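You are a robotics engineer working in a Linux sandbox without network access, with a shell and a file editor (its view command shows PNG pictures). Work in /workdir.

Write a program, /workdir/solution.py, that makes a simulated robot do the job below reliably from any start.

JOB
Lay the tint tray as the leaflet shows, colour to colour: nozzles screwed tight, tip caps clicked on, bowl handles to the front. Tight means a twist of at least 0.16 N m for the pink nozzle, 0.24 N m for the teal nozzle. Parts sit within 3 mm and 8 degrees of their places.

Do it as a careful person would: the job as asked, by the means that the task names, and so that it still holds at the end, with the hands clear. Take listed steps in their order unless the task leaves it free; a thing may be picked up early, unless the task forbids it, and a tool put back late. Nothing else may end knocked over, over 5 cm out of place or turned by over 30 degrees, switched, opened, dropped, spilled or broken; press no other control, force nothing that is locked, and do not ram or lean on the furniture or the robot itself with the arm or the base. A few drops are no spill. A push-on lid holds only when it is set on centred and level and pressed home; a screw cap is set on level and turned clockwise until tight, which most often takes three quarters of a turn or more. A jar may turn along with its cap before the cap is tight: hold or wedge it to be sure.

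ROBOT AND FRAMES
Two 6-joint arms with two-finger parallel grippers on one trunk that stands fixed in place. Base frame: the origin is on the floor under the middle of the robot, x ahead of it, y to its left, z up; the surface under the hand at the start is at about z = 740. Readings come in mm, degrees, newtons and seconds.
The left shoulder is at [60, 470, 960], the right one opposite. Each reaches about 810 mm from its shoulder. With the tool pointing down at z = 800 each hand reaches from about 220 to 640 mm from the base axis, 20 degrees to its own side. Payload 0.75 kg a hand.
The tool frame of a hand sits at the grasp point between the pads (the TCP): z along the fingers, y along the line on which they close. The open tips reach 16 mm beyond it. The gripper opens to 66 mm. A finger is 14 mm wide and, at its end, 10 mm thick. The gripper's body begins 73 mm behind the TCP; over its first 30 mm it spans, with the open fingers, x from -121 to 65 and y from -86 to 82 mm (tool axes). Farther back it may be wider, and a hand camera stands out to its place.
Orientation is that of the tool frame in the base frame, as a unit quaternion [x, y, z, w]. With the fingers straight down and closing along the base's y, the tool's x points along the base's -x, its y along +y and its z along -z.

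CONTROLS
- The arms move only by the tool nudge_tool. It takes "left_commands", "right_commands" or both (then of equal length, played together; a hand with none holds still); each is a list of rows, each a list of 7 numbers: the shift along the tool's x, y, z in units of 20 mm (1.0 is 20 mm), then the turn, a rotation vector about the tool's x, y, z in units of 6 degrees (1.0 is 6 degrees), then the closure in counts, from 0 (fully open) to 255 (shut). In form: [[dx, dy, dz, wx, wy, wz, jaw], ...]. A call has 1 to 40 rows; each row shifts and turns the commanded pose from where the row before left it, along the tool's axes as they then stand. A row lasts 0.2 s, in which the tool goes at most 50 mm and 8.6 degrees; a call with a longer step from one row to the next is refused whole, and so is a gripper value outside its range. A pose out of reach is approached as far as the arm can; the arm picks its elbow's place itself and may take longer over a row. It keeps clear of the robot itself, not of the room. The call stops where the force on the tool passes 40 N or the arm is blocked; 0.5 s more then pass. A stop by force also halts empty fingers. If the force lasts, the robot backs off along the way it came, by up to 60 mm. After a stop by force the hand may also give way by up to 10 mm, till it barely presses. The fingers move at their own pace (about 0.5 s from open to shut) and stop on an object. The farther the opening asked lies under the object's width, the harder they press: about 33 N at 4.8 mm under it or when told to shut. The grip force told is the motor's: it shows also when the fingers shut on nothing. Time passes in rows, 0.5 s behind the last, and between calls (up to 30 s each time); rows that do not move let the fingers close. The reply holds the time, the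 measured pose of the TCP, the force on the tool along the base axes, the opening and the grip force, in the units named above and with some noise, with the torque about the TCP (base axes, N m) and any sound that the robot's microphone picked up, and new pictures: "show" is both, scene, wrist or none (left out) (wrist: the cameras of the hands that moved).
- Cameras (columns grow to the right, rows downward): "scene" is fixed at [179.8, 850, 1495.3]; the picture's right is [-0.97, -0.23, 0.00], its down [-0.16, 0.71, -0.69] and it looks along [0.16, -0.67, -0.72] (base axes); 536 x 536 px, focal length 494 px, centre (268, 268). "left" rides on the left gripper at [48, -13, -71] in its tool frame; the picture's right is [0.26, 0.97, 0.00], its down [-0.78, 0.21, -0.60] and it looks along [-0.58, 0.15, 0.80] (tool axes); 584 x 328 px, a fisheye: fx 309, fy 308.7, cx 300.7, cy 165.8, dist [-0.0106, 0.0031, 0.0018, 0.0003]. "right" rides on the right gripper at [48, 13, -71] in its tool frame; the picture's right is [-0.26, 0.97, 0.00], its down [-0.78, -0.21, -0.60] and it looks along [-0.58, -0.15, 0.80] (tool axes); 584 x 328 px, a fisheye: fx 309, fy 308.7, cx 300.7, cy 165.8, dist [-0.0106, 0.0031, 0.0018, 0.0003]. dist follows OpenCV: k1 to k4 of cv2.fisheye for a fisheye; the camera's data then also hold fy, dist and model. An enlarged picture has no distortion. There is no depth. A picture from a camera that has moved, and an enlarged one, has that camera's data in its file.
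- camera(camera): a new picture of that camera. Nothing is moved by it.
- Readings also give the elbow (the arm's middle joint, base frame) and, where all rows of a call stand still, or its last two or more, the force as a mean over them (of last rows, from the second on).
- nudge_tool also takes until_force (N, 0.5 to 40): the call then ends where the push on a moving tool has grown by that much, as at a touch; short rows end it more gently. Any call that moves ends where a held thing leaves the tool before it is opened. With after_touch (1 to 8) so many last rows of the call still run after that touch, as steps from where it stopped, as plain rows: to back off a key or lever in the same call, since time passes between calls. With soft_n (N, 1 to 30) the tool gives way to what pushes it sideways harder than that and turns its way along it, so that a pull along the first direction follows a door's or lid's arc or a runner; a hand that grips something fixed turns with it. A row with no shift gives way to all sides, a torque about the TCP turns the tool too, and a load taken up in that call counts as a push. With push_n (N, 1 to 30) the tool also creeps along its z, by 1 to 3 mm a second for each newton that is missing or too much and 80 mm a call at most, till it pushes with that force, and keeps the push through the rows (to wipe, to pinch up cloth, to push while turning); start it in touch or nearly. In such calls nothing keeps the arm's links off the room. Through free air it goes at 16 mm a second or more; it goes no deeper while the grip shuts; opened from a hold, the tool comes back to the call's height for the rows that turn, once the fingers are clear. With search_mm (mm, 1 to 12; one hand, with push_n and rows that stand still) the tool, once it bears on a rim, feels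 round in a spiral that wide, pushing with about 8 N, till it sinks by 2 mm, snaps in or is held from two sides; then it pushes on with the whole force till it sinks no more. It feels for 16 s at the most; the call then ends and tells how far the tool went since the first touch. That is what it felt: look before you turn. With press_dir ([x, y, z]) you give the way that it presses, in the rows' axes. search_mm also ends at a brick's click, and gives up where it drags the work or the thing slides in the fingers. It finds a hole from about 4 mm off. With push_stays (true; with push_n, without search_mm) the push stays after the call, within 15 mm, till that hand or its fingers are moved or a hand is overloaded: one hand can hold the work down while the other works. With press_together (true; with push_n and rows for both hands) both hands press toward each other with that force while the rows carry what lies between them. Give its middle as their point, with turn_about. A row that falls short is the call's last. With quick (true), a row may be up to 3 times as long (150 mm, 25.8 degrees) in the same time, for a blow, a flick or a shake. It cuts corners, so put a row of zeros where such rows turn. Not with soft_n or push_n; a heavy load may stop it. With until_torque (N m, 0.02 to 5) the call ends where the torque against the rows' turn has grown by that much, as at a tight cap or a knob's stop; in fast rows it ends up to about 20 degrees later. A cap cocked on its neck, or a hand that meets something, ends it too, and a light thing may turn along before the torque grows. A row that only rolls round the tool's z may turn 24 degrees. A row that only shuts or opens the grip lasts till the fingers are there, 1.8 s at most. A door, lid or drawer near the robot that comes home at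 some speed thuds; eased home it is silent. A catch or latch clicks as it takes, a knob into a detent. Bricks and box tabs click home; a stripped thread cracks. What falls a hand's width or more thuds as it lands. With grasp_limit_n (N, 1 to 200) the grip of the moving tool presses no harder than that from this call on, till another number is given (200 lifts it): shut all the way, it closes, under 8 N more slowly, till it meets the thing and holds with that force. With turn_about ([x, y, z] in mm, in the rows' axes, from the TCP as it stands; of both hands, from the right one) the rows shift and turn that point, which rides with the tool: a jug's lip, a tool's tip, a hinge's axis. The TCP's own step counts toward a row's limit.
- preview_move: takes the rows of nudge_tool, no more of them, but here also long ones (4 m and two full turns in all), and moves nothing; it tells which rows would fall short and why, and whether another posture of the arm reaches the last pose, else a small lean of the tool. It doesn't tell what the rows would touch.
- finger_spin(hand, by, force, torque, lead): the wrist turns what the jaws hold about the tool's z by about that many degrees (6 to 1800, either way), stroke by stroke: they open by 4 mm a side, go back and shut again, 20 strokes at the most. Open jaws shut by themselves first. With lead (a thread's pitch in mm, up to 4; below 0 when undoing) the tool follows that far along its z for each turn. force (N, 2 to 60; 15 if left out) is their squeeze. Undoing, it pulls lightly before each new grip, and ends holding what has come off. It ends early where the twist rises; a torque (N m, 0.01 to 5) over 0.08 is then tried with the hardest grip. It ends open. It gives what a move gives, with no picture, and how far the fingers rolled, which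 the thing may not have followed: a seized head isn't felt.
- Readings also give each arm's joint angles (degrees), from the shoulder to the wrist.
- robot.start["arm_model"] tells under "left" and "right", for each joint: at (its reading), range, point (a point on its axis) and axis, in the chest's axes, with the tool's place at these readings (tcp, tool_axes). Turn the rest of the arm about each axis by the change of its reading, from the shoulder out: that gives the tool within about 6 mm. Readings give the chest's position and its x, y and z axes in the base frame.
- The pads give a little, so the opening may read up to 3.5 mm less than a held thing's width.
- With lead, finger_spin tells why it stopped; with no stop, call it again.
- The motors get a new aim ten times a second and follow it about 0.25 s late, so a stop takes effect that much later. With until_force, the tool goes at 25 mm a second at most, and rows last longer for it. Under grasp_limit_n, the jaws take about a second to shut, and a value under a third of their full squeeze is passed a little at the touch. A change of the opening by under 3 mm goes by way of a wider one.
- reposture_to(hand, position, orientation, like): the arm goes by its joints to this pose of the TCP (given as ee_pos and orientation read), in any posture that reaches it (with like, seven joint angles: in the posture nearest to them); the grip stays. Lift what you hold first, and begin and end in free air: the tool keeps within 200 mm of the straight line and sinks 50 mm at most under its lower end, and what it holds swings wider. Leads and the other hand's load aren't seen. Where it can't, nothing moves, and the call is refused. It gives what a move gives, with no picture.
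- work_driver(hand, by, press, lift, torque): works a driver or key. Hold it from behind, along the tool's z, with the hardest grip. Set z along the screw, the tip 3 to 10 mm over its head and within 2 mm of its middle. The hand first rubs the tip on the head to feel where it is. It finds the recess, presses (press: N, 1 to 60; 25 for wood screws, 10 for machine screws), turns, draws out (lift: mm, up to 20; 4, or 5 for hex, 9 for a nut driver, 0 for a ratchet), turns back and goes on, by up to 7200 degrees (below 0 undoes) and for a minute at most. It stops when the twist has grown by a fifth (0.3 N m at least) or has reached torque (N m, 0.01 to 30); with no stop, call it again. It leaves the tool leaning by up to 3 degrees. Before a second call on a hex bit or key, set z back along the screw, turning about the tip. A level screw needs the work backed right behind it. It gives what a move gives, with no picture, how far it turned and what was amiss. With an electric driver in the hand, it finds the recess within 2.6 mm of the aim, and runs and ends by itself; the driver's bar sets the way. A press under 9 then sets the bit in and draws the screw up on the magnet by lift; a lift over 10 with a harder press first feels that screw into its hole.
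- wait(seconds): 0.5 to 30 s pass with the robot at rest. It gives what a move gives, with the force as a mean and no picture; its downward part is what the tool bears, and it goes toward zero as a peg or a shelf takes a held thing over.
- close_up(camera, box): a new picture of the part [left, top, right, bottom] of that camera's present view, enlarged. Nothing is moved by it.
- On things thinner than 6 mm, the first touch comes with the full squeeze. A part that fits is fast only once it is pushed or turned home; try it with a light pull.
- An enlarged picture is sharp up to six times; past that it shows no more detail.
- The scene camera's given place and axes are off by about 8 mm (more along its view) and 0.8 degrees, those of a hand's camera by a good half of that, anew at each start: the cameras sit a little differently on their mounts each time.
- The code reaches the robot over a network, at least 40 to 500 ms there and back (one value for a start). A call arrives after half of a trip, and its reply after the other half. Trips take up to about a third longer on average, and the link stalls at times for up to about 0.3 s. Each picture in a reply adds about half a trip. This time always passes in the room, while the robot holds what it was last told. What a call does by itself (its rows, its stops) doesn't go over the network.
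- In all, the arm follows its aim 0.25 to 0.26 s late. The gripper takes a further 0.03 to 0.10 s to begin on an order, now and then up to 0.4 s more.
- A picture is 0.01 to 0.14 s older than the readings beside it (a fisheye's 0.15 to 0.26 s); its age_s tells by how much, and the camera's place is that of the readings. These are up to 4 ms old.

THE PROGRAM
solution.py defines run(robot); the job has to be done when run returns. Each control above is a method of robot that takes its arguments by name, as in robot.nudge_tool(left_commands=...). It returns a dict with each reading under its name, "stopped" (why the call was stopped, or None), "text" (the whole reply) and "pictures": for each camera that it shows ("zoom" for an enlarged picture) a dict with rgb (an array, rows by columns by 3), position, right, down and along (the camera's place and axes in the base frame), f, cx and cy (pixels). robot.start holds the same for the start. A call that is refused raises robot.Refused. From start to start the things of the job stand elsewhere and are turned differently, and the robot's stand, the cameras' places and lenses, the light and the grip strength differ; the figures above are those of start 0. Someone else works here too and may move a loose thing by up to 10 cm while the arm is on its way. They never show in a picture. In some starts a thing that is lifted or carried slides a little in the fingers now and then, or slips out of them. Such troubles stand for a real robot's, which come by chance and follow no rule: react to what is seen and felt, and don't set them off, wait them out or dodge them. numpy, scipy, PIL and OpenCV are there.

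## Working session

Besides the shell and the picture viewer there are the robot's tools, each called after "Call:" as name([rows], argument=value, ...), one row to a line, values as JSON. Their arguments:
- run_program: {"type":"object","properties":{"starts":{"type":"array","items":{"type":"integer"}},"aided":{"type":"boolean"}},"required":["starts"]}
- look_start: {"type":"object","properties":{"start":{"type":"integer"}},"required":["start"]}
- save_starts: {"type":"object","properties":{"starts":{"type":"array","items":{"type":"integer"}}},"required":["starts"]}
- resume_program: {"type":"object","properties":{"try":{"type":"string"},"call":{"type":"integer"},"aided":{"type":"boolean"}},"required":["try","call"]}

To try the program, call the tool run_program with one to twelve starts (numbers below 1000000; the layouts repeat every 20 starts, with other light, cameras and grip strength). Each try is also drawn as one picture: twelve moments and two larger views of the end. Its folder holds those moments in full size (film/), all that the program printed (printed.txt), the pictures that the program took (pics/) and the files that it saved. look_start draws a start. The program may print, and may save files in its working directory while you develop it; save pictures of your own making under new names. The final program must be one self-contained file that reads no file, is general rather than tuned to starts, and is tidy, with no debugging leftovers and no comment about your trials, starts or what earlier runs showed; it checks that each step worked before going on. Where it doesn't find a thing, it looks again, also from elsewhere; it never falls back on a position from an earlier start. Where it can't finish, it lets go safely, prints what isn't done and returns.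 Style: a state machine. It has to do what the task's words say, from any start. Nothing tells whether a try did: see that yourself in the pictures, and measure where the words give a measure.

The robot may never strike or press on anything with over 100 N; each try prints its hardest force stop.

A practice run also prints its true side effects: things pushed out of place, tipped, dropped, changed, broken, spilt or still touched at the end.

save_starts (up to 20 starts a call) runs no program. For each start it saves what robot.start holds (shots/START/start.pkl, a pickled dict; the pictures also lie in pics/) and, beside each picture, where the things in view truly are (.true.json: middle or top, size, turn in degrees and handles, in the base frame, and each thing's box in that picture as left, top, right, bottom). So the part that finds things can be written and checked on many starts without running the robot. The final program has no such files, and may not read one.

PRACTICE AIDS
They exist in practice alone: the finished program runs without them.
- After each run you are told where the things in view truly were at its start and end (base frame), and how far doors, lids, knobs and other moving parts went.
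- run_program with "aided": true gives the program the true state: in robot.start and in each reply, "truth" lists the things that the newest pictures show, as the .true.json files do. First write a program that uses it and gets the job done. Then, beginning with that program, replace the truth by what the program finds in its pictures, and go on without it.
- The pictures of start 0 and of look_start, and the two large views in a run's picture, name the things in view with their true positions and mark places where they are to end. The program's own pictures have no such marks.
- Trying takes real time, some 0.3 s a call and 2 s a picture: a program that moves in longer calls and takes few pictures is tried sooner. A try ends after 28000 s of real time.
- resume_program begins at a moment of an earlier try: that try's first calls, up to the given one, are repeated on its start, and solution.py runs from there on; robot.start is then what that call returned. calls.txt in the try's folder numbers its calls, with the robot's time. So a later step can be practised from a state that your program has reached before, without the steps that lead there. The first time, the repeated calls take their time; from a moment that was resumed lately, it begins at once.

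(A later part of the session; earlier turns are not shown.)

```bash
cd /workdir && cat src/c_shapes* src/d_parts* src/e_room*
```

```text
# ---------------------------------------------------------------- shapes

TABLE = 740.0
FLOOR = 7.2
FINGERTIP = 16.5


def ring(radius, z, x=0.0, y=0.0, across=None):
    angle = np.arange(32) * 2 * np.pi / 32
    return np.c_[x + radius * np.cos(angle), y + (across or radius) * np.sin(angle), np.full(32, z)]


def oblong(xs, ys, z):
    return np.array([[xs[0], ys[0], z], [xs[1], ys[0], z], [xs[1], ys[1], z], [xs[0], ys[1], z]], float)


def dotted(line, spacing):
    """Points at most `spacing` apart along a line through the given points."""
    run = np.r_[0.0, np.cumsum(np.linalg.norm(np.diff(line, axis=0), axis=1) + 1e-9)]
    at = np.linspace(0, run[-1], int(run[-1] / spacing) + 2)
    return np.stack([np.interp(at, run, column) for column in line.T], axis=1)


class Piece:
    """A convex piece of one colour, spanned by a stack of sections; `bore` holds the rims of a hole through it."""

    def __init__(self, colour, *sections, bore=()):
        self.colour, self.sections, self.bore = colour, sections, list(bore)
        self.points = np.concatenate(sections)
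        self.faces = self._faces()

    def skin(self, spacing):
        """Points all over its walls."""
        loops = [self.sections[0]]
        for low, high in zip(self.sections, self.sections[1:]):
            count = int(np.linalg.norm(high - low, axis=1).max() / spacing) + 1
            loops += [low + (high - low) * (i + 1) / count for i in range(count)]
        return np.concatenate([dotted(np.r_[loop, loop[:1]], spacing)[1:] for loop in loops])

    def distance(self, points):
        return (points @ self.faces[:, :3].T + self.faces[:, 3]).max(axis=1)

    def _faces(self):
        """The planes of a plain solid round it: normals and offsets."""
        middle = self.points.mean(axis=0)
        few = np.concatenate([section[::max(1, len(section) // 8)] for section in self.sections])
        normals = np.unique(ConvexHull(few - middle).equations[:, :3].round(2), axis=0)
        return np.c_[normals, -(self.points @ normals.T).max(axis=0)]


def turned(colour, *profile):
    return Piece(colour, *[ring(radius, z) for radius, z in profile])


def block(colour, xs, ys, zs):
    return Piece(colour, oblong(xs, ys, zs[0]), oblong(xs, ys, zs[1]))


def bottle_shape(colour):
    return [turned(PLAIN, (20.5, 0), (22, 2), (22, 66)), turned(colour, (22.1, 66), (22.1, 87)),
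            turned(PLAIN, (22.1, 87), (11.5, 100)), turned(PLAIN, (11.5, 100), (11.5, 114)),
            turned(DARK, (8.45, 113.9), (8.45, 114))]


def nozzle_shape(colour):
    return [turned(colour, (15.45, 0), (15.45, 16.9), (14.7, 17.9)), turned(colour, (11, 17.9), (5.9, 31)),
            turned(colour, (5.9, 31), (5.65, 38)), turned(PLAIN, (2.8, 38), (2.8, 46), (1.3, 50))]


def cap_shape(colour):
    return [turned(colour, (6.05, 0), (6.05, 17), (5.2, 18))]


def tube_shape(colour):
    def section(z):
        t = (z - 24) / 96
        return ring(12.2 - 10.7 * t, z, across=12.2 + 6.6 * t)

    return [turned(PLAIN, (8, 0), (9, 1), (9, 20)), Piece(PLAIN, ring(9, 20), section(24), section(38)),
            Piece(colour, section(38), section(111)), Piece(PLAIN, section(111), section(120))]


def brush_shape(colour):
    def section(half, z):
        return oblong((-3, 3), (-half, half), z)

    return [turned(colour, (1, 0), (3.35, 12), (3.35, 107)), Piece(colour, section(3.9, 107), section(7.8, 133.7)),
            Piece(colour, section(7.8, 133.7), section(19.7, 150.8), section(19.7, 164.3)),
            block(PLAIN, (-2, 2), (-19, 19), (164.3, 190))]


def bowl_shape(colour):
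    return [turned(colour, (35.5, 0), (35.5, 13)), turned(colour, (35.5, 13), (45.6, 27), (50.5, 40), (53.9, 51.6)),
            block(colour, (53, 81.2), (-11.2, 11.2), (44.4, 51))]


def rest_shape():
    return [block(PLAIN, (-45, 45), (y - 5, y + 5), (0, 10)) for y in (-40, 40)] + [block(PLAIN, (-6, 6), (-35, 35), (0, 4))]


def hand_shape(side, gap):
    pieces = []
    for way in (-1, 1):
        levels = [((-22, 20), 7, 28, -70), ((-31, 28), 6, 29, -42), ((-24, 18), 4, 24, -22), ((-1.5, 9), 0, 3, FINGERTIP)]
        pieces.append(Piece(PLAIN, *[oblong(xs, way * (gap / 2 + np.array([inner, outer])), z) for xs, inner, outer, z in levels]))
    camera = 13 if side == "right" else -13
    return pieces + [block(PLAIN, (-30, 30), (-86, 86), (-100, -68)), block(PLAIN, (-38, 36), (-32, 32), (-220, -100)),
                     block(PLAIN, (30, 66), (camera - 14, camera + 14), (-89, -62)),
                     Piece(PLAIN, oblong((-66, -38), (-26, 26), -137), oblong((-121, -38), (-26, 26), -112),
                           oblong((-109, -100), (-26, 26), -88))]


#                     x, y of the pink one, outer radius, bore, mouth, height
SOCKETS = {"bottle": (62.0, 36.0, 26.9, 23.0, 24.8, 32.2),
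           "tube": (66.0, 92.0, 13.4, 9.55, 11.55, 25.3),
           "brush": (60.0, 140.0, 8.9, 4.05, 6.0, 52.0),
           "bowl": (-38.0, 80.0, 41.1, 37.1, 38.85, 18.2)}


def tray_shape():
    pieces = []
    for x, y, outer, bore, mouth, top in SOCKETS.values():
        for colour in (PINK, TEAL):
            rims = [ring(radius, z, x, y * colour) for radius, z in ((bore, FLOOR), (bore, top - 3), (mouth, top))]
            pieces.append(Piece(colour, ring(outer, FLOOR, x, y * colour), ring(outer, top, x, y * colour), bore=rims))
    return pieces


TRAY_RIM = ([block(PLAIN, (x - 3, x + 3), (-165, 165), (0, 15)) for x in (-97, 97)]
            + [block(PLAIN, (-100, 100), (y - 3, y + 3), (0, 15)) for y in (-162, 162)])
NOZZLE_SEAT = 100.0
CAP_SEAT = 38.0


# ---------------------------------------------------------------- the parts and the ways to hold them

ALL_ROUND = tuple(range(0, 360, 15))
EITHER_WAY = (0, 180)


class Grip:
    """A way to hold a part: the tool's pose in the part's frame, to be turned about its axis by one of `angles`."""

    def __init__(self, pose, width, angles, cost):
        self.pose, self.width, self.angles, self.cost = pose, width, angles, cost


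def grips_across(height, past, width, leans, angles=ALL_ROUND, cost=0.0, pad=4.0):
    """Grips across the part's axis at this height, the tips reaching `past` it.

    A lean of 0 is from the top; above 0 the camera is on the side of the part's foot.
    """
    return [Grip(pointing((0, 0, height), 0, lean) @ shift(-pad, 0, past - FINGERTIP), width, angles, cost + min(abs(lean), 90) / 90)
            for lean in leans]


def rim_grips():
    wall = shift(51.0, 0, 42.5)
    return [Grip(wall @ turn(y=tilt) @ pointing((0, 0, 0), yaw, lean) @ shift(-4, 0, -8), 3.0, ALL_ROUND[3:-2], abs(lean) / 60)
            for tilt in (16,) for yaw in (90, -90) for lean in (-15, 0, 15, 30)]


def lying(height, pitch=0.0, at=0.0):
    """The pose of a part on its side, head along x, with the point `at` on its axis `height` over the ground."""
    return shift(z=height) @ turn(y=90 + pitch) @ shift(z=-at)


@dataclasses.dataclass(eq=False)
class Kind:
    """What the pink and the teal part of one kind share."""

    name: str
    shape: object
    grips: list
    period: int  # the least turn about its axis after which it is the same
    spin: float  # its turn in its place
    sink: float  # how deep it goes into or onto its place
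    play: float  # by how much it may miss its place and still go in
    rests: list  # the poses in which it stays on level ground
    perch: object = None  # the pose in which it lies across a bowl's ring


UPRIGHT = np.eye(4)
SIDELONG = (55, 65, 75, 90, 105, 120, 135, -60, -75, -90, -105, -120, -135)
ASKEW = (0, 15, 165, 180, 195, 345)
BOTTLE = Kind("bottle", bottle_shape,
              grips_across(72, 11, 44, (0, 15, 30, 45) + SIDELONG) + grips_across(72, 11, 44, (-15,), cost=0.6)
              + grips_across(107, 5, 23, (45, 55, 65, 75, -60, -75), cost=2.0),
              15, 0, 25, 2.5, [UPRIGHT, lying(22, at=60)])
NOZZLE = Kind("nozzle", nozzle_shape,
              grips_across(10.5, 8, 31, (-15, 0, 15, 30), pad=2.5) + grips_across(11.5, 6, 31, (40, 50), cost=0.3)
              + grips_across(9, 7, 31, SIDELONG, cost=0.6),
              15, 0, 14, 1.0, [UPRIGHT, lying(15.5, at=15), lying(15.5, 23, at=17)])
CAP = Kind("tip cap", cap_shape,
           grips_across(11, 7, 12, (-15, 0, 15, 30, 40, 50)) + grips_across(9, 5, 12, (135, 150, 165), cost=0.6)
           + grips_across(10, 3.5, 12, (65, 75, 90, 105, 120, -60, -75, -90, -120), cost=0.6),
           15, 0, 12, 1.5, [UPRIGHT, lying(6, at=9), shift(z=18) @ turn(x=180)])
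TUBE = Kind("tube", tube_shape,
            grips_across(52, 7, 28, SIDELONG, EITHER_WAY, 0.1) + grips_across(66, 6, 30, SIDELONG[:4], EITHER_WAY, 0.2)
            + grips_across(45, 3.5, 27, SIDELONG, ASKEW, 0.7) + grips_across(98, 10, 34, (0, 15, 30, 45), EITHER_WAY)
            + grips_across(11, 4, 18, (60, 75, 90, 105, 120, -60, -75, -90, -105, -120), cost=1.0),
            180, 90, 18, 1.8, [lying(10.3, 5, at=60)], lying(8.6, 6.4, at=60))
BRUSH = Kind("brush", brush_shape,
             grips_across(96, 6.5, 6.7, SIDELONG) + grips_across(96, 1.8, 6.7, (60, 75, 90, -75), EITHER_WAY, 0.8)
             + grips_across(157, 8, 39, (0, 15, 30, 45), EITHER_WAY) + grips_across(120, 6.5, 11.5, SIDELONG, EITHER_WAY, 0.3)
             + grips_across(40, 6.5, 6.7, SIDELONG, ASKEW, 1.0),
             180, 0, 45, 3.0, [lying(13.5, at=107), lying(3.4, at=107)], lying(3.4, at=107))
BOWL = Kind("bowl", bowl_shape, rim_grips(), 360, 180, 11, 2.5, [UPRIGHT])
ROUND = (BOTTLE, NOZZLE, CAP)
LEAFLET = (BOTTLE, NOZZLE, CAP, TUBE, BRUSH, BOWL)


class Thing:
    """A thing and where it is believed to be; `grip` is its pose in the frame of the tool that holds it."""

    def __init__(self, name, pieces, kind=None, colour=PLAIN):
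        self.name, self.pieces, self.kind, self.colour = name, pieces, kind, colour
        self.skin = np.concatenate([piece.skin(5.0) for piece in pieces])
        self.middle = (self.skin.min(axis=0) + self.skin.max(axis=0)) / 2
        self.pose = None
        self.grip = None
        self.seated = self.done = False
        self.penalties = collections.Counter()

    def points(self, pose=None):
        return carry(self.pose if pose is None else pose, self.skin)

    def centre(self):
        return carry(self.pose, self.middle)


# ---------------------------------------------------------------- the room, and keeping clear of it

OPEN = 66.0
BACK_OFF = 45.0


class Solids:
    """Convex pieces, each grown by its margin, for quick tests against many points."""

    def __init__(self, pieces, margins, pose=np.eye(4)):
        faces = [piece.faces @ invert(pose) - [0, 0, 0, margin] for piece, margin in zip(pieces, margins)]
        self.starts = np.cumsum([0] + [len(some) for some in faces[:-1]])
        self.faces = np.concatenate(faces).astype(np.float32)
        skins = [np.r_[piece.skin(24.0), piece.points[::max(1, len(piece.points) // 16)]] for piece in pieces]
        self.points = carry(pose, np.concatenate(skins))
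        self.margins = np.repeat(margins, [len(skin) for skin in skins])

    def distance(self, points):
        if not len(points):
            return 99.0
        return float(np.maximum.reduceat(self.faces[:, :3] @ points.T.astype(np.float32) + self.faces[:, 3:], self.starts).min())


@functools.lru_cache(maxsize=None)
def hand_solids(side, gap):
    return Solids(hand_shape(side, gap), [0.0, 0.0, 4.0, 4.0, 4.0, 4.0])


UPPER_BALLS = np.array([[0.2, 0.35, 0.5, 0.65, 0.8, 0.92, 1.0], [52, 52, 52, 52, 60, 75, 55]])
FORE_BALLS = np.array([[0.1, 0.17, 0.22, 0.27, 0.32, 0.37, 0.42, 0.48, 0.55, 0.63, 0.72, 0.81, 0.9, 1.0],
                       [44, 30, 26, 26, 26, 26, 26, 29, 31, 35, 37, 38, 38, 38]])
BALL_RADII = np.r_[UPPER_BALLS[1], FORE_BALLS[1]]


def arm_balls(side, q):
    """The tool's pose, and the centres of balls that fill the upper arm and the forearm."""
    elbow, wrist, pose = links(side, q)
    upper = SHOULDER[side] + np.outer(UPPER_BALLS[0], elbow - SHOULDER[side])
    return pose, np.r_[upper, elbow + np.outer(FORE_BALLS[0], wrist - elbow)]


class Room:
    """The furniture, the things on the table and the arms."""

    def __init__(self):
        self.tray = Thing("tray", tray_shape() + TRAY_RIM)
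        self.rest = Thing("brush rest", rest_shape())
        self.parts = [Thing("%s %s" % (name, kind.name), kind.shape(colour), kind, colour)
                      for kind in LEAFLET for name, colour in (("pink", PINK), ("teal", TEAL))]
        self.corner = None
        self.arms = []

    def part(self, kind, colour):
        return next(part for part in self.parts if part.kind is kind and part.colour == colour)

    def things(self):
        return [thing for thing in [self.tray, self.rest] + self.parts if thing.pose is not None]

    def base_of(self, part):
        """The thing that carries the part once it is in its place."""
        below = {NOZZLE: BOTTLE, CAP: NOZZLE}.get(part.kind)
        return self.part(below, part.colour) if below else self.tray

    def seat_of(self, part, base=None):
        """The part's pose in its place, but for its spin."""
        base = self.base_of(part).pose if base is None else base
        if part.kind.name in SOCKETS:
            x, y = SOCKETS[part.kind.name][:2]
            return base @ shift(x, y * part.colour, FLOOR)
        return base @ shift(z=NOZZLE_SEAT if part.kind is NOZZLE else CAP_SEAT)

    def move(self, thing, pose):
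        """Gives a thing a new believed pose; the parts that sit in or on it go along."""
        for part in self.parts:
            if part.seated and self.base_of(part) is thing:
                self.move(part, pose @ invert(thing.pose) @ part.pose)
        thing.pose = pose

    def place_rest(self):
        """Takes the brush rest to lie under those brushes that lie raised over the table."""
        brushes = [part.pose for part in self.parts if part.kind is BRUSH and part.pose is not None and 9 < part.centre()[2] - TABLE < 18]
        if brushes:
            middle = np.mean([carry(pose, [0, 0, 107]) for pose in brushes], axis=0)
            self.rest.pose = shift(*middle[:2], TABLE) @ turn(z=heading(brushes[0][:3, 2]) + 90)

    def ground(self, place):
        """The height of the table, or of the tray's floor, at this place."""
        x, y, _ = carry(invert(self.tray.pose), place)
        return TABLE + FLOOR * (abs(x) < 100 and abs(y) < 165)

    def on_table(self, place):
        return (place[:2] > self.corner - 15).all() and (place[:2] < self.tray.pose[:2, 3] + [420, 520]).all()

    def boxes(self):
        """The furniture as boxes: the way into each one's frame, and its half sizes."""
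        def box(*span):
            return shift(*-np.mean(span, axis=1)), np.ptp(span, axis=1) / 2

        boxes = [box((-300, 172), (-640, 640), (820, 882)), box((150, 1000), (-1000, 2000), (600, TABLE))]
        if self.corner is not None:
            x, y = self.corner
            boxes += [box((x + 85, x + 430), (y - 900, y - 37), (0, 1345)), box((x + 68, x + 430), (y - 900, y - 20), (1295, 1345))]
        if self.tray.pose is not None:
            x, y = self.tray.pose[:2, 3]
            behind = [thing.points()[:, 0].max() + 10 for thing in self.things() if thing.grip is None]
            leaflet = shift(max(behind + [x + 245]), y + 325, TABLE) @ turn(y=34) @ shift(50, 0, 165)
            boxes += [(invert(leaflet), np.array([50, 600, 165])), (invert(self.tray.pose), np.array([100, 165, FLOOR]))]
        return boxes

    def space(self, arm, without=(), alone=False):
        return Space(self, arm, without, alone)


class Space:
    """The room as it stands now, as one arm has to reckon with it."""

    def __init__(self, room, arm, without, alone):
        self.side = arm.side
        standing = [thing.points() for thing in room.things() if thing.grip is None and thing not in without]
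        self.cloud = np.concatenate(standing + [np.zeros((1, 3))])
        boxes = room.boxes()
        self.turns = np.concatenate([into[:3, :3] for into, _ in boxes])
        self.shifts = np.concatenate([into[:3, 3] for into, _ in boxes])[:, None]
        self.halves = np.concatenate([half for _, half in boxes])[:, None]
        other = next(one for one in room.arms if one is not arm)
        pose, centres = arm_balls(other.side, other.home if alone else other.q)
        hand = carry(pose, hand_solids(other.side, OPEN).points[::4])
        self.other, self.other_radii = np.r_[centres, hand], np.r_[BALL_RADII, np.full(len(hand), 15.0)] + 28.0

    def off_furniture(self, points):
        beyond = (np.abs(self.turns @ points.T + self.shifts) - self.halves).reshape(-1, 3, len(points))
        return (np.sqrt((np.maximum(beyond, 0) ** 2).sum(axis=1)) + np.minimum(beyond.max(axis=1), 0)).min(axis=0)

    def clearance(self, q, gap, load=None):
        """How far the arm, and the solids `load` in its hand, keep from everything, beyond their margins."""
        pose, centres = arm_balls(self.side, q)
        least, radii, limb = 99.0, BALL_RADII, len(BALL_RADII)
        for solids in [hand_solids(self.side, float(round(gap)))] + ([load] if load else []):
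            points = carry(pose, solids.points)
            centres, radii = np.r_[centres, points], np.r_[radii, solids.margins]
            near = ((self.cloud > points.min(axis=0) - 30) & (self.cloud < points.max(axis=0) + 30)).all(axis=1)
            least = min(least, solids.distance(carry(invert(pose), self.cloud[near])))
        least = min(least, (self.off_furniture(centres) - radii).min())
        if least < 0:
            return least
        low = np.flatnonzero(centres[:limb, 2] < TABLE + 260)
        if len(low):
            least = min(least, (cdist(centres[low], self.cloud[::4]).min(axis=1) - radii[low]).min() - 6.0)
        few = np.r_[0:limb, limb:len(centres):4]
        return min(least, (cdist(centres[few], self.other) - radii[few, None] - self.other_radii).min())
```

```bash
cd /workdir && cat src/f_plan* src/g_arm*
```

```text
# ---------------------------------------------------------------- planning


def strain(q):
    """How ill a posture suits fine work: a stretched elbow, a straight wrist, a joint near its end."""
    room = np.minimum(q - JOINT_LOW, JOINT_HIGH - q)
    return (np.maximum(0, 1 - room / [10, 8, 25, 40, 25, 15]) ** 2) @ [1, 1, 1.5, 1, 1.5, 1] + np.abs(q[..., 3]) / 200


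def opening(grip):
    return min(OPEN, grip.width + 16.0)


def approach(side, poses, lift):
    """The postures at these poses, before them along the fingers and above them."""
    return postures_for(side, np.stack([poses, poses @ shift(z=-BACK_OFF), shift(z=lift) @ poses]))


def posture_cost(postures):
    fine = (within_range(postures) & (np.abs(postures - postures[0]).max(axis=-1) < 45)).all(axis=0)
    return np.where(fine, strain(postures).max(axis=0), np.inf)


def crowding_cost(space, postures, gap):
    cost = 0.0
    for q, wanted in zip(postures, (8.0, 15.0, 15.0)):
        clear = space.clearance(q, gap)
        if clear < 0:
            return np.inf
        cost += max(0.0, 1 - clear / wanted) ** 2
    return cost


@dataclasses.dataclass(eq=False)
class Station:
    """A pose that a part has or may be given."""

    pose: np.ndarray
    lift: float
    socketed: bool = False
    cost: float = 0.0
    final: bool = False


@dataclasses.dataclass
class Leg:
    """One carrying of a part: `angle` turns the grip about its axis at the start, `spin` turns the part at the end."""

    start: Station
    end: Station
    arm: object
    grip: Grip
    angle: float
    spin: float
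    cost: float


class Planner:
    """Plans a part's way to its place, by way of stopovers where one hold won't do.

    A hold is an arm, a grip and an angle; its twins take the part alike, since it is symmetric.
    `costs` holds the cost of each twin of each hold at each station: at first that of the posture
    alone, and the crowding as well once a cheapest way has led over it.
    """

    def __init__(self, room, part):
        self.room, self.part, kind = room, part, part.kind
        self.twins = np.arange(0, 360, kind.period)
        holder = next((arm for arm in room.arms if arm.load is part), None)
        grips = kind.grips + ([Grip(invert(part.grip), holder.gap, (0,), 0.0)] if holder else [])
        self.holds = [(arm, grip, angle) for arm in room.arms for grip in grips for angle in grip.angles if angle < kind.period]
        self.tools = np.array([[turn(z=angle + twin) @ grip.pose for twin in self.twins] for _, grip, angle in self.holds])
        self.fees = np.array([1.5 + grip.cost + part.penalties[arm, grip] for arm, grip, _ in self.holds])
        self.near = cKDTree(np.concatenate([thing.points() for thing in room.things() if thing is not part]))
        self.spaces = {(arm, socketed): room.space(arm, [part] + [room.base_of(part)] * (kind in (NOZZLE, CAP) and socketed), True)
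                       for arm in room.arms for socketed in (False, True)}
        self.stations, self.costs, self.checked = [], np.zeros((0,) + self.tools.shape[:2]), set()
        self.add([self.station(part.pose, part.seated), self.station(room.seat_of(part) @ turn(z=kind.spin), True, final=True)])
        if holder:
            held = next(k for k, hold in enumerate(self.holds) if hold[:2] == (holder, grips[-1]))
            self.costs[0] = np.inf
            self.costs[0, held, 0] = 0.0
            self.checked.add((0, held, 0))
        for index, hold, twin in np.argwhere(np.isfinite(self.costs)):
            self.check(index, hold, twin)

    def station(self, pose, socketed=False, **more):
        return Station(pose, 22.0 + (self.part.kind.sink if socketed else 10.0), socketed, **more)

    def add(self, stations):
        costs = np.full((len(stations),) + self.tools.shape[:2], np.inf)
        sides = np.array([arm.side for arm, _, _ in self.holds])
        for table, station in zip(costs, stations):
            tools = station.pose @ self.tools
            for side in SHOULDER:
                fit = (sides == side)[:, None] & (tools[..., 2, 2] < 0.1) & (np.abs(tools[..., 2, 1]) < 0.65)
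                table[fit] = posture_cost(approach(side, tools[fit], station.lift)) + (2.0 * tools[fit][:, 2, 1]) ** 2
        self.stations, self.costs = self.stations + stations, np.r_[self.costs, costs]

    def check(self, index, hold, twin):
        """Adds the crowding to one cost; tells whether that had not been done before."""
        if (index, hold, twin) in self.checked:
            return False
        station, (arm, grip, _) = self.stations[index], self.holds[hold]
        postures = approach(arm.side, station.pose @ self.tools[hold, twin], station.lift)
        self.costs[index, hold, twin] += crowding_cost(self.spaces[arm, station.socketed], postures, opening(grip))
        self.checked.add((index, hold, twin))
        return True

    def way(self, ends, start=0):
        """The legs of the cheapest way to one of the stations, whose own costs are `ends`; and least costs from all."""
        arrival = np.array([station.cost for station in self.stations])
        prices = self.costs.min(axis=2)
        live = np.flatnonzero(np.isfinite(prices).sum(axis=0) > 1)
        prices = prices[:, live]
        while len(live):
            to_go = ends
            for _ in range(4):
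                onward = prices + (to_go + arrival)[:, None]
                through = prices + self.fees[live] + onward.min(axis=0)
                to_go = np.minimum(ends, through.min(axis=1))
            way, index, news = [], start, False
            while to_go[index] < ends[index]:
                column = through[index].argmin()
                hold, end = live[column], onward[:, column].argmin()
                first, last = self.costs[[index, end], hold].argmin(axis=1)
                arm, grip, angle = self.holds[hold]
                way.append(Leg(self.stations[index], self.stations[end], arm, grip, angle + self.twins[first],
                               self.twins[last] - self.twins[first], to_go[index]))
                news |= self.check(index, hold, first) | self.check(end, hold, last)
                prices[[index, end], column], index = self.costs[[index, end], hold].min(axis=1), end
            if not news:
                return way, to_go
        return [], ends

    def clear(self, pose):
        """How far the part would be from the other things."""
        return min(self.near.query(carry(pose, self.part.skin[::7]), distance_upper_bound=40.0)[0].min(), 40.0)

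    def perches(self):
        """Stopovers in the tray: in an empty socket, turned any way, or across a bowl's ring."""
        kind, (x, y, _, _, _, top) = self.part.kind, SOCKETS["bowl"]
        found = []
        for colour in (PINK, TEAL) if kind.perch is not None else ():
            seat = self.room.seat_of(self.room.part(kind, colour))
            if self.clear(seat @ shift(z=kind.sink + 15)) > 8:
                found += [self.station(seat @ turn(z=spin), True, cost=0.3) for spin in range(0, 180, 15)]
            poses = [self.room.tray.pose @ shift(x, y * colour, top) @ turn(z=yaw) @ kind.perch for yaw in range(0, 360, 15)]
            found += [self.station(pose) for pose in poses if self.clear(shift(z=12) @ pose) > 8]
        return found

    def spots(self, count=400):
        """Stopovers on level ground: those that are roomiest and handiest for the arms that matter."""
        part, kind, found = self.part, self.part.kind, []
        shoulders = [SHOULDER[self.holds[table.min(axis=1).argmin()][0].side] for table in self.costs[:2]]
        for x, y in itertools.product(range(-110, 230, 20), range(-360, 280, 20)):
            ground = self.room.tray.pose @ shift(x, y, FLOOR * (abs(x) < 100 and abs(y) < 165))
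            for yaw in range(0, 360, 360) if kind in ROUND else range((x + y) % 60 // 2, 360, 30):
                pose = ground @ turn(z=yaw) @ kind.rests[-1 if kind is BRUSH else 0]
                clear = self.clear(pose)
                if clear > 8 and (carry(pose, part.skin[::11])[:, :2] > self.room.corner + 20).all():
                    far = np.linalg.norm(carry(pose, part.middle)[:2] - np.array(shoulders)[:, :2], axis=1)
                    found.append((max(np.abs(far - 430).max(), 60) - 2 * clear, self.station(pose, cost=0.6 - clear / 80)))
        return [station for _, station in sorted(found, key=lambda spot: spot[0])[:count]]

    def ends(self):
        return np.array([0.0 if station.final else np.inf for station in self.stations])

    def way_to_place(self):
        """The legs to the part's place; none if there is no way."""
        way = self.way(self.ends())[0]
        for more, worth in ((self.perches, 4.5), (self.spots, 5.5 if self.part.kind in ROUND else 8.0)):
            if cost_of(way) > worth and np.isfinite(self.costs[:2]).any(axis=(1, 2)).all():
                self.add(more())
                way = self.way(self.ends())[0]
        return way


@contextlib.contextmanager
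def as_if_laid(room, parts):
    """Lets the room be, for a while, as it will be with these parts in their places."""
    before = [(part.pose, part.seated) for part in parts]
    for part in parts:
        if not part.done:
            part.pose, part.seated = room.seat_of(part) @ turn(z=part.kind.spin), True
    try:
        yield
    finally:
        for part, (pose, seated) in zip(parts, before):
            part.pose, part.seated = pose, seated


def cost_of(way):
    return way[0].cost if way else 40.0


def best_first(room, parts):
    """Of the two parts of one step, that which had better go first."""
    def cost(order):
        with as_if_laid(room, order[:1]):
            second = cost_of(Planner(room, order[1]).way_to_place())
        return 1.2 * cost_of(Planner(room, order[0]).way_to_place()) + second

    return min(itertools.permutations(parts), key=cost)[0] if len(parts) > 1 else parts[0]


def plan_ahead(room, part):
    """A way to put the part by, where the parts that go in before it would hem it in; none if there is no need."""
    now = Planner(room, part)
    with as_if_laid(room, [other for other in room.parts if LEAFLET.index(other.kind) < LEAFLET.index(part.kind)]):
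        later = Planner(room, part)
        staying = cost_of(later.way_to_place())
        if staying < 7.5:
            return []
        later = Planner(room, part)
        stations = later.perches() + later.spots(150)
    now.add([station for station in stations if not station.socketed and now.clear(shift(z=12) @ station.pose) > 8])
    later.add(now.stations[2:] + [station for station in stations if station.socketed])
    index = 0
    while True:
        least = later.way(later.ends(), index)[1][:len(now.stations)]
        way = now.way(np.r_[staying - 1.0, np.inf, least[2:]])[0]
        if not way or way[-1].end is now.stations[index]:
            return way
        index = now.stations.index(way[-1].end)


SCREWING_GAP = 46.0
#          tilt, force to the side, force downward
WEDGES = ((10.0, 5.0, 12.0), (11.5, 6.0, 15.0), (13.0, 7.0, 17.0), (14.5, 8.0, 19.0))
WEDGE_TURN = 40


def screwing_pose(nozzle, grip, angle, tilt=0.0, way=0.0):
    """The tool's pose on the nozzle, turned clockwise by `angle`, the bottle tilted in its well toward `way`."""
    well = shift(*nozzle.pose[:3, 3]) @ shift(z=11 - NOZZLE_SEAT) @ turn(z=way)
    return well @ turn(y=tilt) @ turn(z=-way - angle) @ shift(z=NOZZLE_SEAT - 11) @ grip.pose


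def plan_screwing(room, nozzle):
    """The arm, its grip, the angles of its longest easy stroke, and the angle and way at which it can wedge the bottle."""
    strokes = []
    for arm in room.arms:
        space = room.space(arm, without=[nozzle, room.base_of(nozzle)], alone=True)
        for grip in NOZZLE.grips:
            postures = [posture(arm.side, screwing_pose(nozzle, grip, angle)) for angle in range(0, 360, 10)]
            postures = [q if q is not None and space.clearance(q, SCREWING_GAP) > 3 else None for q in postures] * 2
            for first in range(36):
                worst = 0.0
                for count, q in enumerate(postures[first:first + 27]):
                    if q is None or count and np.abs(q - postures[first + count - 1]).max() > 22:
                        break
                    worst = max(worst, strain(q))
                    if count >= 3:
                        strokes.append((12 / count + 2 * worst + grip.cost, arm, grip, space, range(10 * first, 10 * (first + count) + 1, 10)))
    for _, arm, grip, space, angles in sorted(strokes, key=lambda stroke: stroke[0])[:150]:
        wedges = []
        for angle in angles[:max(1, len(angles) - WEDGE_TURN // 10)]:
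            closing = heading(screwing_pose(nozzle, grip, angle + 15)[:3, 1])
            for way in (closing, closing + 180):
                postures = [posture(arm.side, screwing_pose(nozzle, grip, angle + more, tilt, way))
                            for more in (0, WEDGE_TURN) for tilt, _, _ in WEDGES[::3]]
                if all(q is not None and space.clearance(q, grip.width) > 3 for q in postures):
                    wedges.append((max(map(strain, postures)) + 0.3 * np.cos(np.radians(way)), angle, way))
        postures = approach(arm.side, screwing_pose(nozzle, grip, angles[0]), 10.0)
        if wedges and np.isfinite(posture_cost(postures)) and np.isfinite(crowding_cost(space, postures, SCREWING_GAP)):
            return arm, grip, angles, min(wedges)[1:]
    return None
# ---------------------------------------------------------------- ways through the room

CRUISE = TABLE + 135.0
SLACK = 3.0


class Trouble(Exception):
    """A step did not work out as it should."""


def stride(a, b):
    """How far apart two poses of the tool are; a degree counts as 5 mm."""
    way = step_of(invert(a) @ b)
    return max(norm(way[:3]), 5.0 * norm(way[3:]))


def joint_line(side, a, b):
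    count = int(max(np.abs(b - a) * [9, 10, 8, 5, 5, 5]) / 16) + 1
    return [a + (b - a) * (i + 1) / count for i in range(count)]


def tool_line(side, a, b):
    """The postures along the straight line between two poses; None if one is out of reach."""
    count = int(stride(a, b) / 12) + 1
    path = postures_for(side, np.array([blend(a, b, i / count) for i in range(count + 1)]))
    return list(path[1:]) if within_range(path, SLACK).all() and np.abs(np.diff(path, axis=0)).max() < 20 else None


def paced(side, path, pace):
    """Postures one row apart along a path, setting off and arriving gently."""
    poses = [forward(side, q) for q in path]
    run = np.cumsum([0.0] + [stride(a, b) + 1e-6 for a, b in zip(poses, poses[1:])])
    marks = [0.0]
    while marks[-1] < run[-1]:
        marks.append(marks[-1] + min(pace, 6 + 0.7 * marks[-1], 4 + 0.4 * (run[-1] - marks[-1])))
    return list(np.stack([np.interp(marks[1:], run, column) for column in np.transpose(path)], axis=1))


class Router:
    """Finds one arm's way: up from between the things, over them, and down again."""

    def __init__(self, room, arm, alone=False):
< truncated lines 311-315 >
...load.kind is BOTTLE and arm.load.pose[2, 2] > 0.9

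    def lowest(self, q):
        pose = forward(self.side, q)
        return (self.points @ pose[2, :3]).min() + pose[2, 3]

    def clearance(self, q):
        return self.space.clearance(q, self.gap, self.solids)

    def passes(self, path, margin, height=0.0):
        path = path[len(path) // 2::-1] + path[len(path) // 2 + 1:]
        if self.level and any((forward(self.side, q) @ self.load.grip)[2, 2] < 0.93 for q in path):
            return False
        return all(self.lowest(q) >= height for q in path) and all(self.clearance(q) >= margin for q in path)

    def climb(self, q):
        pose, rise = forward(self.side, q), CRUISE - self.lowest(q)
        inward = unit(np.r_[(SHOULDER[self.side] - pose[:3, 3])[:2], 0.0])
        margin, best = min(self.clearance(q), 12.0) - 1.0, [q]
        for slant in (0 * inward, 0.4 * inward, -0.7 * pose[:3, 2], inward, -0.5 * inward, 2 * inward):
            way = UP + slant * [1, 1, 0]
            for share in (1.0, 0.6, 0.3) if rise > 2 else ():
                path = tool_line(self.side, pose, shift(*way * rise * share) @ pose)
                if path and self.lowest(path[-1]) > self.lowest(best[-1]) + 5 and self.passes(path, margin):
                    best = [q] + path
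        return best

    def stopovers(self, a, b):
        """Postures high over the table by way of which the arm may get from a to b."""
        chance, poses = np.random.default_rng(0), [forward(self.side, q) for q in (a, b)]
        for count in range(1500):
            place = blend(*poses, chance.random())[:3, 3] + (chance.normal(size=3) + [0, 0, 0.5]) * min(30 + count, 150)
            turned = turn(z=chance.uniform(-180, 180)) @ poses[count % 2] if count % 3 else blend(*poses, chance.random())
            q = posture(self.side, frame(turned[:3, :3], place))
            if q is not None:
                yield q

    def cruise(self, a, b):
        margin = min(self.clearance(a), self.clearance(b), 22.0) - 1.0
        height = min(self.lowest(a), self.lowest(b), CRUISE) - 12.0

        def link(a, b):
            lines = (joint_line(self.side, a, b), tool_line(self.side, forward(self.side, a), forward(self.side, b)))
            return next(([a] + line for line in lines if line and self.passes(line, margin, height)), None)

        direct = link(a, b)
        if direct:
            return [direct]
        outs, ins = [], []
        for via in itertools.islice((q for q in self.stopovers(a, b) if self.passes([q], margin, height)), 120):
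            out, back = link(a, via), link(via, b)
            if out and back:
                return [out, back]
            pairs = [(out, other) for other in ins[-4:] if out] + [(other, back) for other in outs[-4:] if back]
            for first, last in pairs:
                middle = link(first[-1], last[0])
                if middle:
                    return [first, middle, last]
            outs, ins = outs + [out] * bool(out), ins + [back] * bool(back)
        raise Trouble("the %s arm finds no free way" % self.side)

    def way(self, start, goal):
        up, down = self.climb(start), self.climb(goal)[::-1]
        return [path for path in [up] + self.cruise(up[-1], down[0]) + [down] if len(path) > 1]


# ---------------------------------------------------------------- the arms

#                   waist, shoulder, elbow, forearm, wrist, roll
EFFORT = np.array([0.3, 0.6, 0.42, 0.2, 0.2, 0.1])
TRIM_LIMIT = np.array([0.15, 0.5, 0.4, 0.25, 0.3, 0.2])
STIFFNESS = np.radians([160.0, 250.0, 400.0, 100.0, 100.0, 22.0])
STRETCHED = 50.0
HOMES = {"left": pointing((200, 640, 1080), 0), "right": pointing((60, -190, 1080), 90)}


def usual_lag(side, q):
    """How far from its command friction and weight leave each joint: when it came rising, and when falling."""
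    _, wrist, pose = links(side, q)
    reach = norm((wrist + 100 * pose[:3, 2] - SHOULDER[side])[:2]) / 500
    return np.array([[-0.16, 0.68 * reach - 0.38, 0.0, -0.12, -0.15, -0.12], [0.16, 2.45 * reach, 0.75, 0.12, 0.28, 0.12]])


def weighting(axis, across, along):
    """Scales a miss of the tool by its tolerances across and along an axis."""
    lengthwise, weight = np.outer(axis, axis), np.eye(6) * 0.8
    weight[:3, :3] = (np.eye(3) - lengthwise) / across + lengthwise / along
    return weight


class Arm:
    """One arm. Poses and joint angles are true ones: the readings plus the calibrated offsets.

    Friction lets a joint rest anywhere in a band round its command. The edges of that band, the
    usual lags plus a `trim` felt on the way, are added to the commands in advance.
    """

    def __init__(self, robot, side, room):
        self.robot, self.side, self.room = robot, side, room
        self.lens = View(robot.start["pictures"][side])
        self.offset = np.zeros(6)
        self.trim = np.zeros((2, 6))
        self.sightings = []
        self.opening, self.snaps = OPEN, 0
        self.load, self.hold = None, 0.0
        self.read(robot.start)
        self.given_mount = self.mount = invert(self.reading) @ self.lens.given
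        self.command = self.reading
        self.home = posture(side, HOMES[side])

    def read(self, reply):
        side, way = self.side, 1 if self.side == "left" else -1
        self.reading = frame(Rotation.from_quat(reply[side + "_orientation"]).as_matrix(), reply[side + "_ee_pos"])
        self.joints = np.delete(reply[side + "_joint angles"], 2) * [-way, 1, 1, way, 1, way]
        self.gap = reply[side + "_finger_gap"]
        self.force, self.torque = np.array(reply[side + "_contact_force"]), np.array(reply[side + "_ft_torque"])
        self.snaps += "snap" in reply["text"]
        self._stands_at(self.reading)

    def _stands_at(self, reading):
        """Takes the joint angles that best suit both their own coarse readings and that of the tool's pose."""
        rough, weight = forward(self.side, self.joints), np.array([12.0] * 3 + [16.0] * 3)
        miss = np.r_[reading[:3, 3] - rough[:3, 3], turn_of(reading @ invert(rough))]
        rows = np.r_[jacobian(self.side, self.joints) * weight[:, None], np.eye(6) * 15.0]
        self.angles = self.joints + np.linalg.lstsq(rows, np.r_[miss * weight, np.zeros(6)], rcond=None)[0]
        if self.load:
            self.load.pose = self.pose @ self.load.grip

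    @property
    def q(self):
        return self.angles + self.offset

    @property
    def pose(self):
        return forward(self.side, self.q)

    @property
    def aimed(self):
        aimed = postures_for(self.side, self.command)
        return self.aim(self.q, 0.0) if np.isnan(aimed).any() else aimed

    def holds(self):
        """Whether the fingers still have the load between them."""
        return self.load is not None and self.gap > 0.45 * self.hold

    def aim(self, q, push):
        """The command for resting at q, leaning into each joint's friction by `push` (-1 to 1)."""
        rising, falling = usual_lag(self.side, q) + self.trim
        return q - self.offset - (rising + falling) / 2 + (falling - rising) / 2 * push

    def pressure(self, force):
        """What to add to the command for the tool to press with this force."""
        return jacobian(self.side, self.q)[:3].T @ np.degrees(force) / 1000 / STIFFNESS

    def take_over(self):
        """Gives the arm a command that is known exactly, where it stands."""
        self.command = forward(self.side, self.aim(self.q, 0.0))
        place, turned = self.command[:3, 3], Rotation.from_matrix(self.command[:3, :3]).as_quat()
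        with contextlib.suppress(self.robot.Refused):
            self.read(self.robot.reposture_to(hand=self.side, position=place.tolist(), orientation=turned.tolist()))

    def _play(self, goals, options):
        """Plays rows through these commanded poses; returns why they were stopped, if they were.

        The robot takes a row to 0.1 mm and 0.01 degrees.
        """
        rows, poses, pose = [], [], self.command
        jaw = int(round(np.clip(255 * (1 - self.opening / OPEN), 0, 255)))
        for goal in goals:
            count = int(stride(pose, goal) / 42) + 1
            for target in [blend(pose, goal, (i + 1) / count) for i in range(count)]:
                way = step_of(invert(pose) @ target)
                way = np.r_[way[:3].round(1), way[3:].round(2)]
                rows.append(np.r_[way[:3] / 20, way[3:] / 6].tolist() + [jaw])
                pose = pose @ step(way)
                poses.append(pose)
        for first in range(0, len(rows), 40):
            reply = self.robot.nudge_tool(**{self.side + "_commands": rows[first:first + 40]}, **options)
            self.command = poses[first:first + 40][-1]
            self.read(reply)
            if reply["stopped"]:
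                return reply["stopped"]
        return None

    def send(self, goals, **options):
        """As _play. A stretched arm takes its own friction for a large force, so it may go on after a stop."""
        for _ in range(4):
            stopped = self._play(goals, options)
            if not stopped:
                return
            self.take_over()
            if self.q[2] > STRETCHED:
                break
            goals = goals[int(np.argmin([stride(self.command, goal) for goal in goals])):]
        raise Trouble("the %s arm was stopped: %s" % (self.side, stopped))

    def drive(self, aims):
        self.send([forward(self.side, aim) for aim in aims])

    def set_fingers(self, opening, **options):
        self.opening = opening
        self.send([self.command] * 3, **options)

    def relax(self):
        """Takes the command back to where the tool presses on nothing."""
        self.trim *= 0.0
        self.drive([self.aim(self.q, 0.0)] * 2)

    def aims_along(self, path, extra):
        self.trim *= 0.0
        middle, aims = self.aim(self.q, 0.0), []
        push = np.clip((self.aimed - extra - middle) / (self.aim(self.q, 1.0) - middle), -1, 1)
        for q, change in zip(path, np.diff(np.r_[[self.q], path], axis=0)):
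            push = np.clip(push + change / 0.12, -1, 1)
            aims.append(self.aim(q, push) + extra)
        return aims + [aims[-1]] * 2

    def follow(self, path, extra=0.0):
        """Moves through the postures in `path`, one row each; `extra` is added to the commands."""
        self.drive(self.aims_along(path, extra))

    def travel(self, goal):
        """Goes to this posture, keeping clear of everything."""
        paths = Router(self.room, self).way(self.q, goal)
        self.follow([q for path in paths for q in paced(self.side, path, 38.0)])

    def slide(self, goal, pace=15.0, extra=0.0):
        """Goes to this pose along a straight line."""
        path = tool_line(self.side, self.pose, goal)
        if path is None:
            raise Trouble("the %s arm can't reach along its line" % self.side)
        self.follow(paced(self.side, [self.q] + path, pace), extra)

    def miss(self, goal, point):
        return np.r_[carry(goal, point) - carry(self.pose, point), turn_of(goal @ invert(self.pose))]

    def correct(self, goal, point, weight):
        """One step toward the goal, by the joints with little friction and those that need not turn round."""
        before, aimed, miss = self.q, self.aimed, weight @ self.miss(goal, point)
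        slope = jacobian(self.side, before)
        slope[:3] += np.cross(np.radians(slope[3:]).T, self.pose[:3, :3] @ point).T
        slack = np.zeros(6)
        for _ in range(3):
            effort = np.diag(EFFORT + 2.5 * slack) / max(1.0, norm(miss) / 6)
            change = np.linalg.lstsq(np.r_[weight @ slope, effort], np.r_[miss, np.zeros(6)], rcond=None)[0]
            slack = np.maximum(slack, np.sign(change) * (self.aim(before, np.sign(change)) - aimed))
        way = np.sign(change) * (np.abs(change) * np.linalg.norm(weight @ slope, axis=0) > 0.2)
        self.drive([np.where(way == 0, aimed, self.aim(before + change, way))] * 2)
        self.trim += 0.3 * (self.q - before - change) * [way > 0, way < 0]
        self.trim = np.clip(self.trim, -TRIM_LIMIT, TRIM_LIMIT)
        DEV['it'] = DEV.get('it', 0) + 1

    def settle(self, goal, point=(0, 0, 0), axis=UP, across=0.7, along=2.0, tries=8):
        """Works the tool's `point` onto its place at the pose `goal`; returns by how much it still misses."""
        weight = weighting(axis, across, along)
        for _ in range(tries):
            miss = self.miss(goal, point)
            if norm((weight @ miss)[:3]) < 1.0 and norm(miss[3:]) < 1.5:
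                break
            self.correct(goal, point, weight)
        return self.miss(goal, point)[:3]

    def steer(self, goal, point=(0, 0, 0), pace=8.0, across=1.2, give=6.0):
        """Goes toward this pose in short, corrected steps, or till it trails them by `give`; returns the way left."""
        start = self.pose
        way = carry(goal, point) - carry(start, point)
        count, axis = int(norm(way) / pace) + 1, unit(way)
        for i in range(count):
            target = blend(start, goal, (i + 1) / count)
            for _ in range(3):
                self.correct(target, point, weighting(axis, across, 2.0))
                miss = self.miss(target, point)[:3]
                bearing = miss @ axis > 1.5 and axis[2] < -0.9 and self.force[2] > 16.0
                if bearing or norm(np.cross(miss, axis)) < across and miss @ axis < give:
                    break
            if bearing or miss @ axis > give:
                break
        return float(self.miss(goal, point)[:3] @ axis)

    def push(self, force):
        """Lets the robot feel its way along this force till it presses with it."""
        way = self.command[:3, :3].T @ unit(force)
        self._play([self.command] * 10, {"push_n": norm(force), "press_dir": way.tolist()})
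        note('pushed', self.force, self.pose[:3, 3])
        self.take_over()

    def twist(self, path, extra, torque):
        """As follow, but only till the torque against it has grown by so much; tells whether it has."""
        stopped = self._play([forward(self.side, aim) for aim in self.aims_along(path, extra)], {"until_torque": torque})
        if stopped:
            self.take_over()
        return bool(stopped) and "torque" in stopped

    def camera_at(self, pose):
        """The hand camera's plain view as it would stand at this pose of the tool."""
        self.lens.pose = pose @ self.mount
        return self.lens

    def look(self, points, span=120.0, doubt=0.7):
        """An undistorted picture around these points, at least `span` wide there."""
        box = self.camera_at(self.pose).box_around(points, span)
        view = View(self.robot.close_up(camera=self.side, box=box)["pictures"]["zoom"])
        self._stands_at(view.given @ invert(self.given_mount))
        view.pose, view.doubt = self.pose @ self.mount, doubt
        view.fingers = patches(view, self.pose, hand_shape(self.side, self.gap)[:2], 1.5 * view.scale_at(self.pose[:3, 3]))
        return view
```

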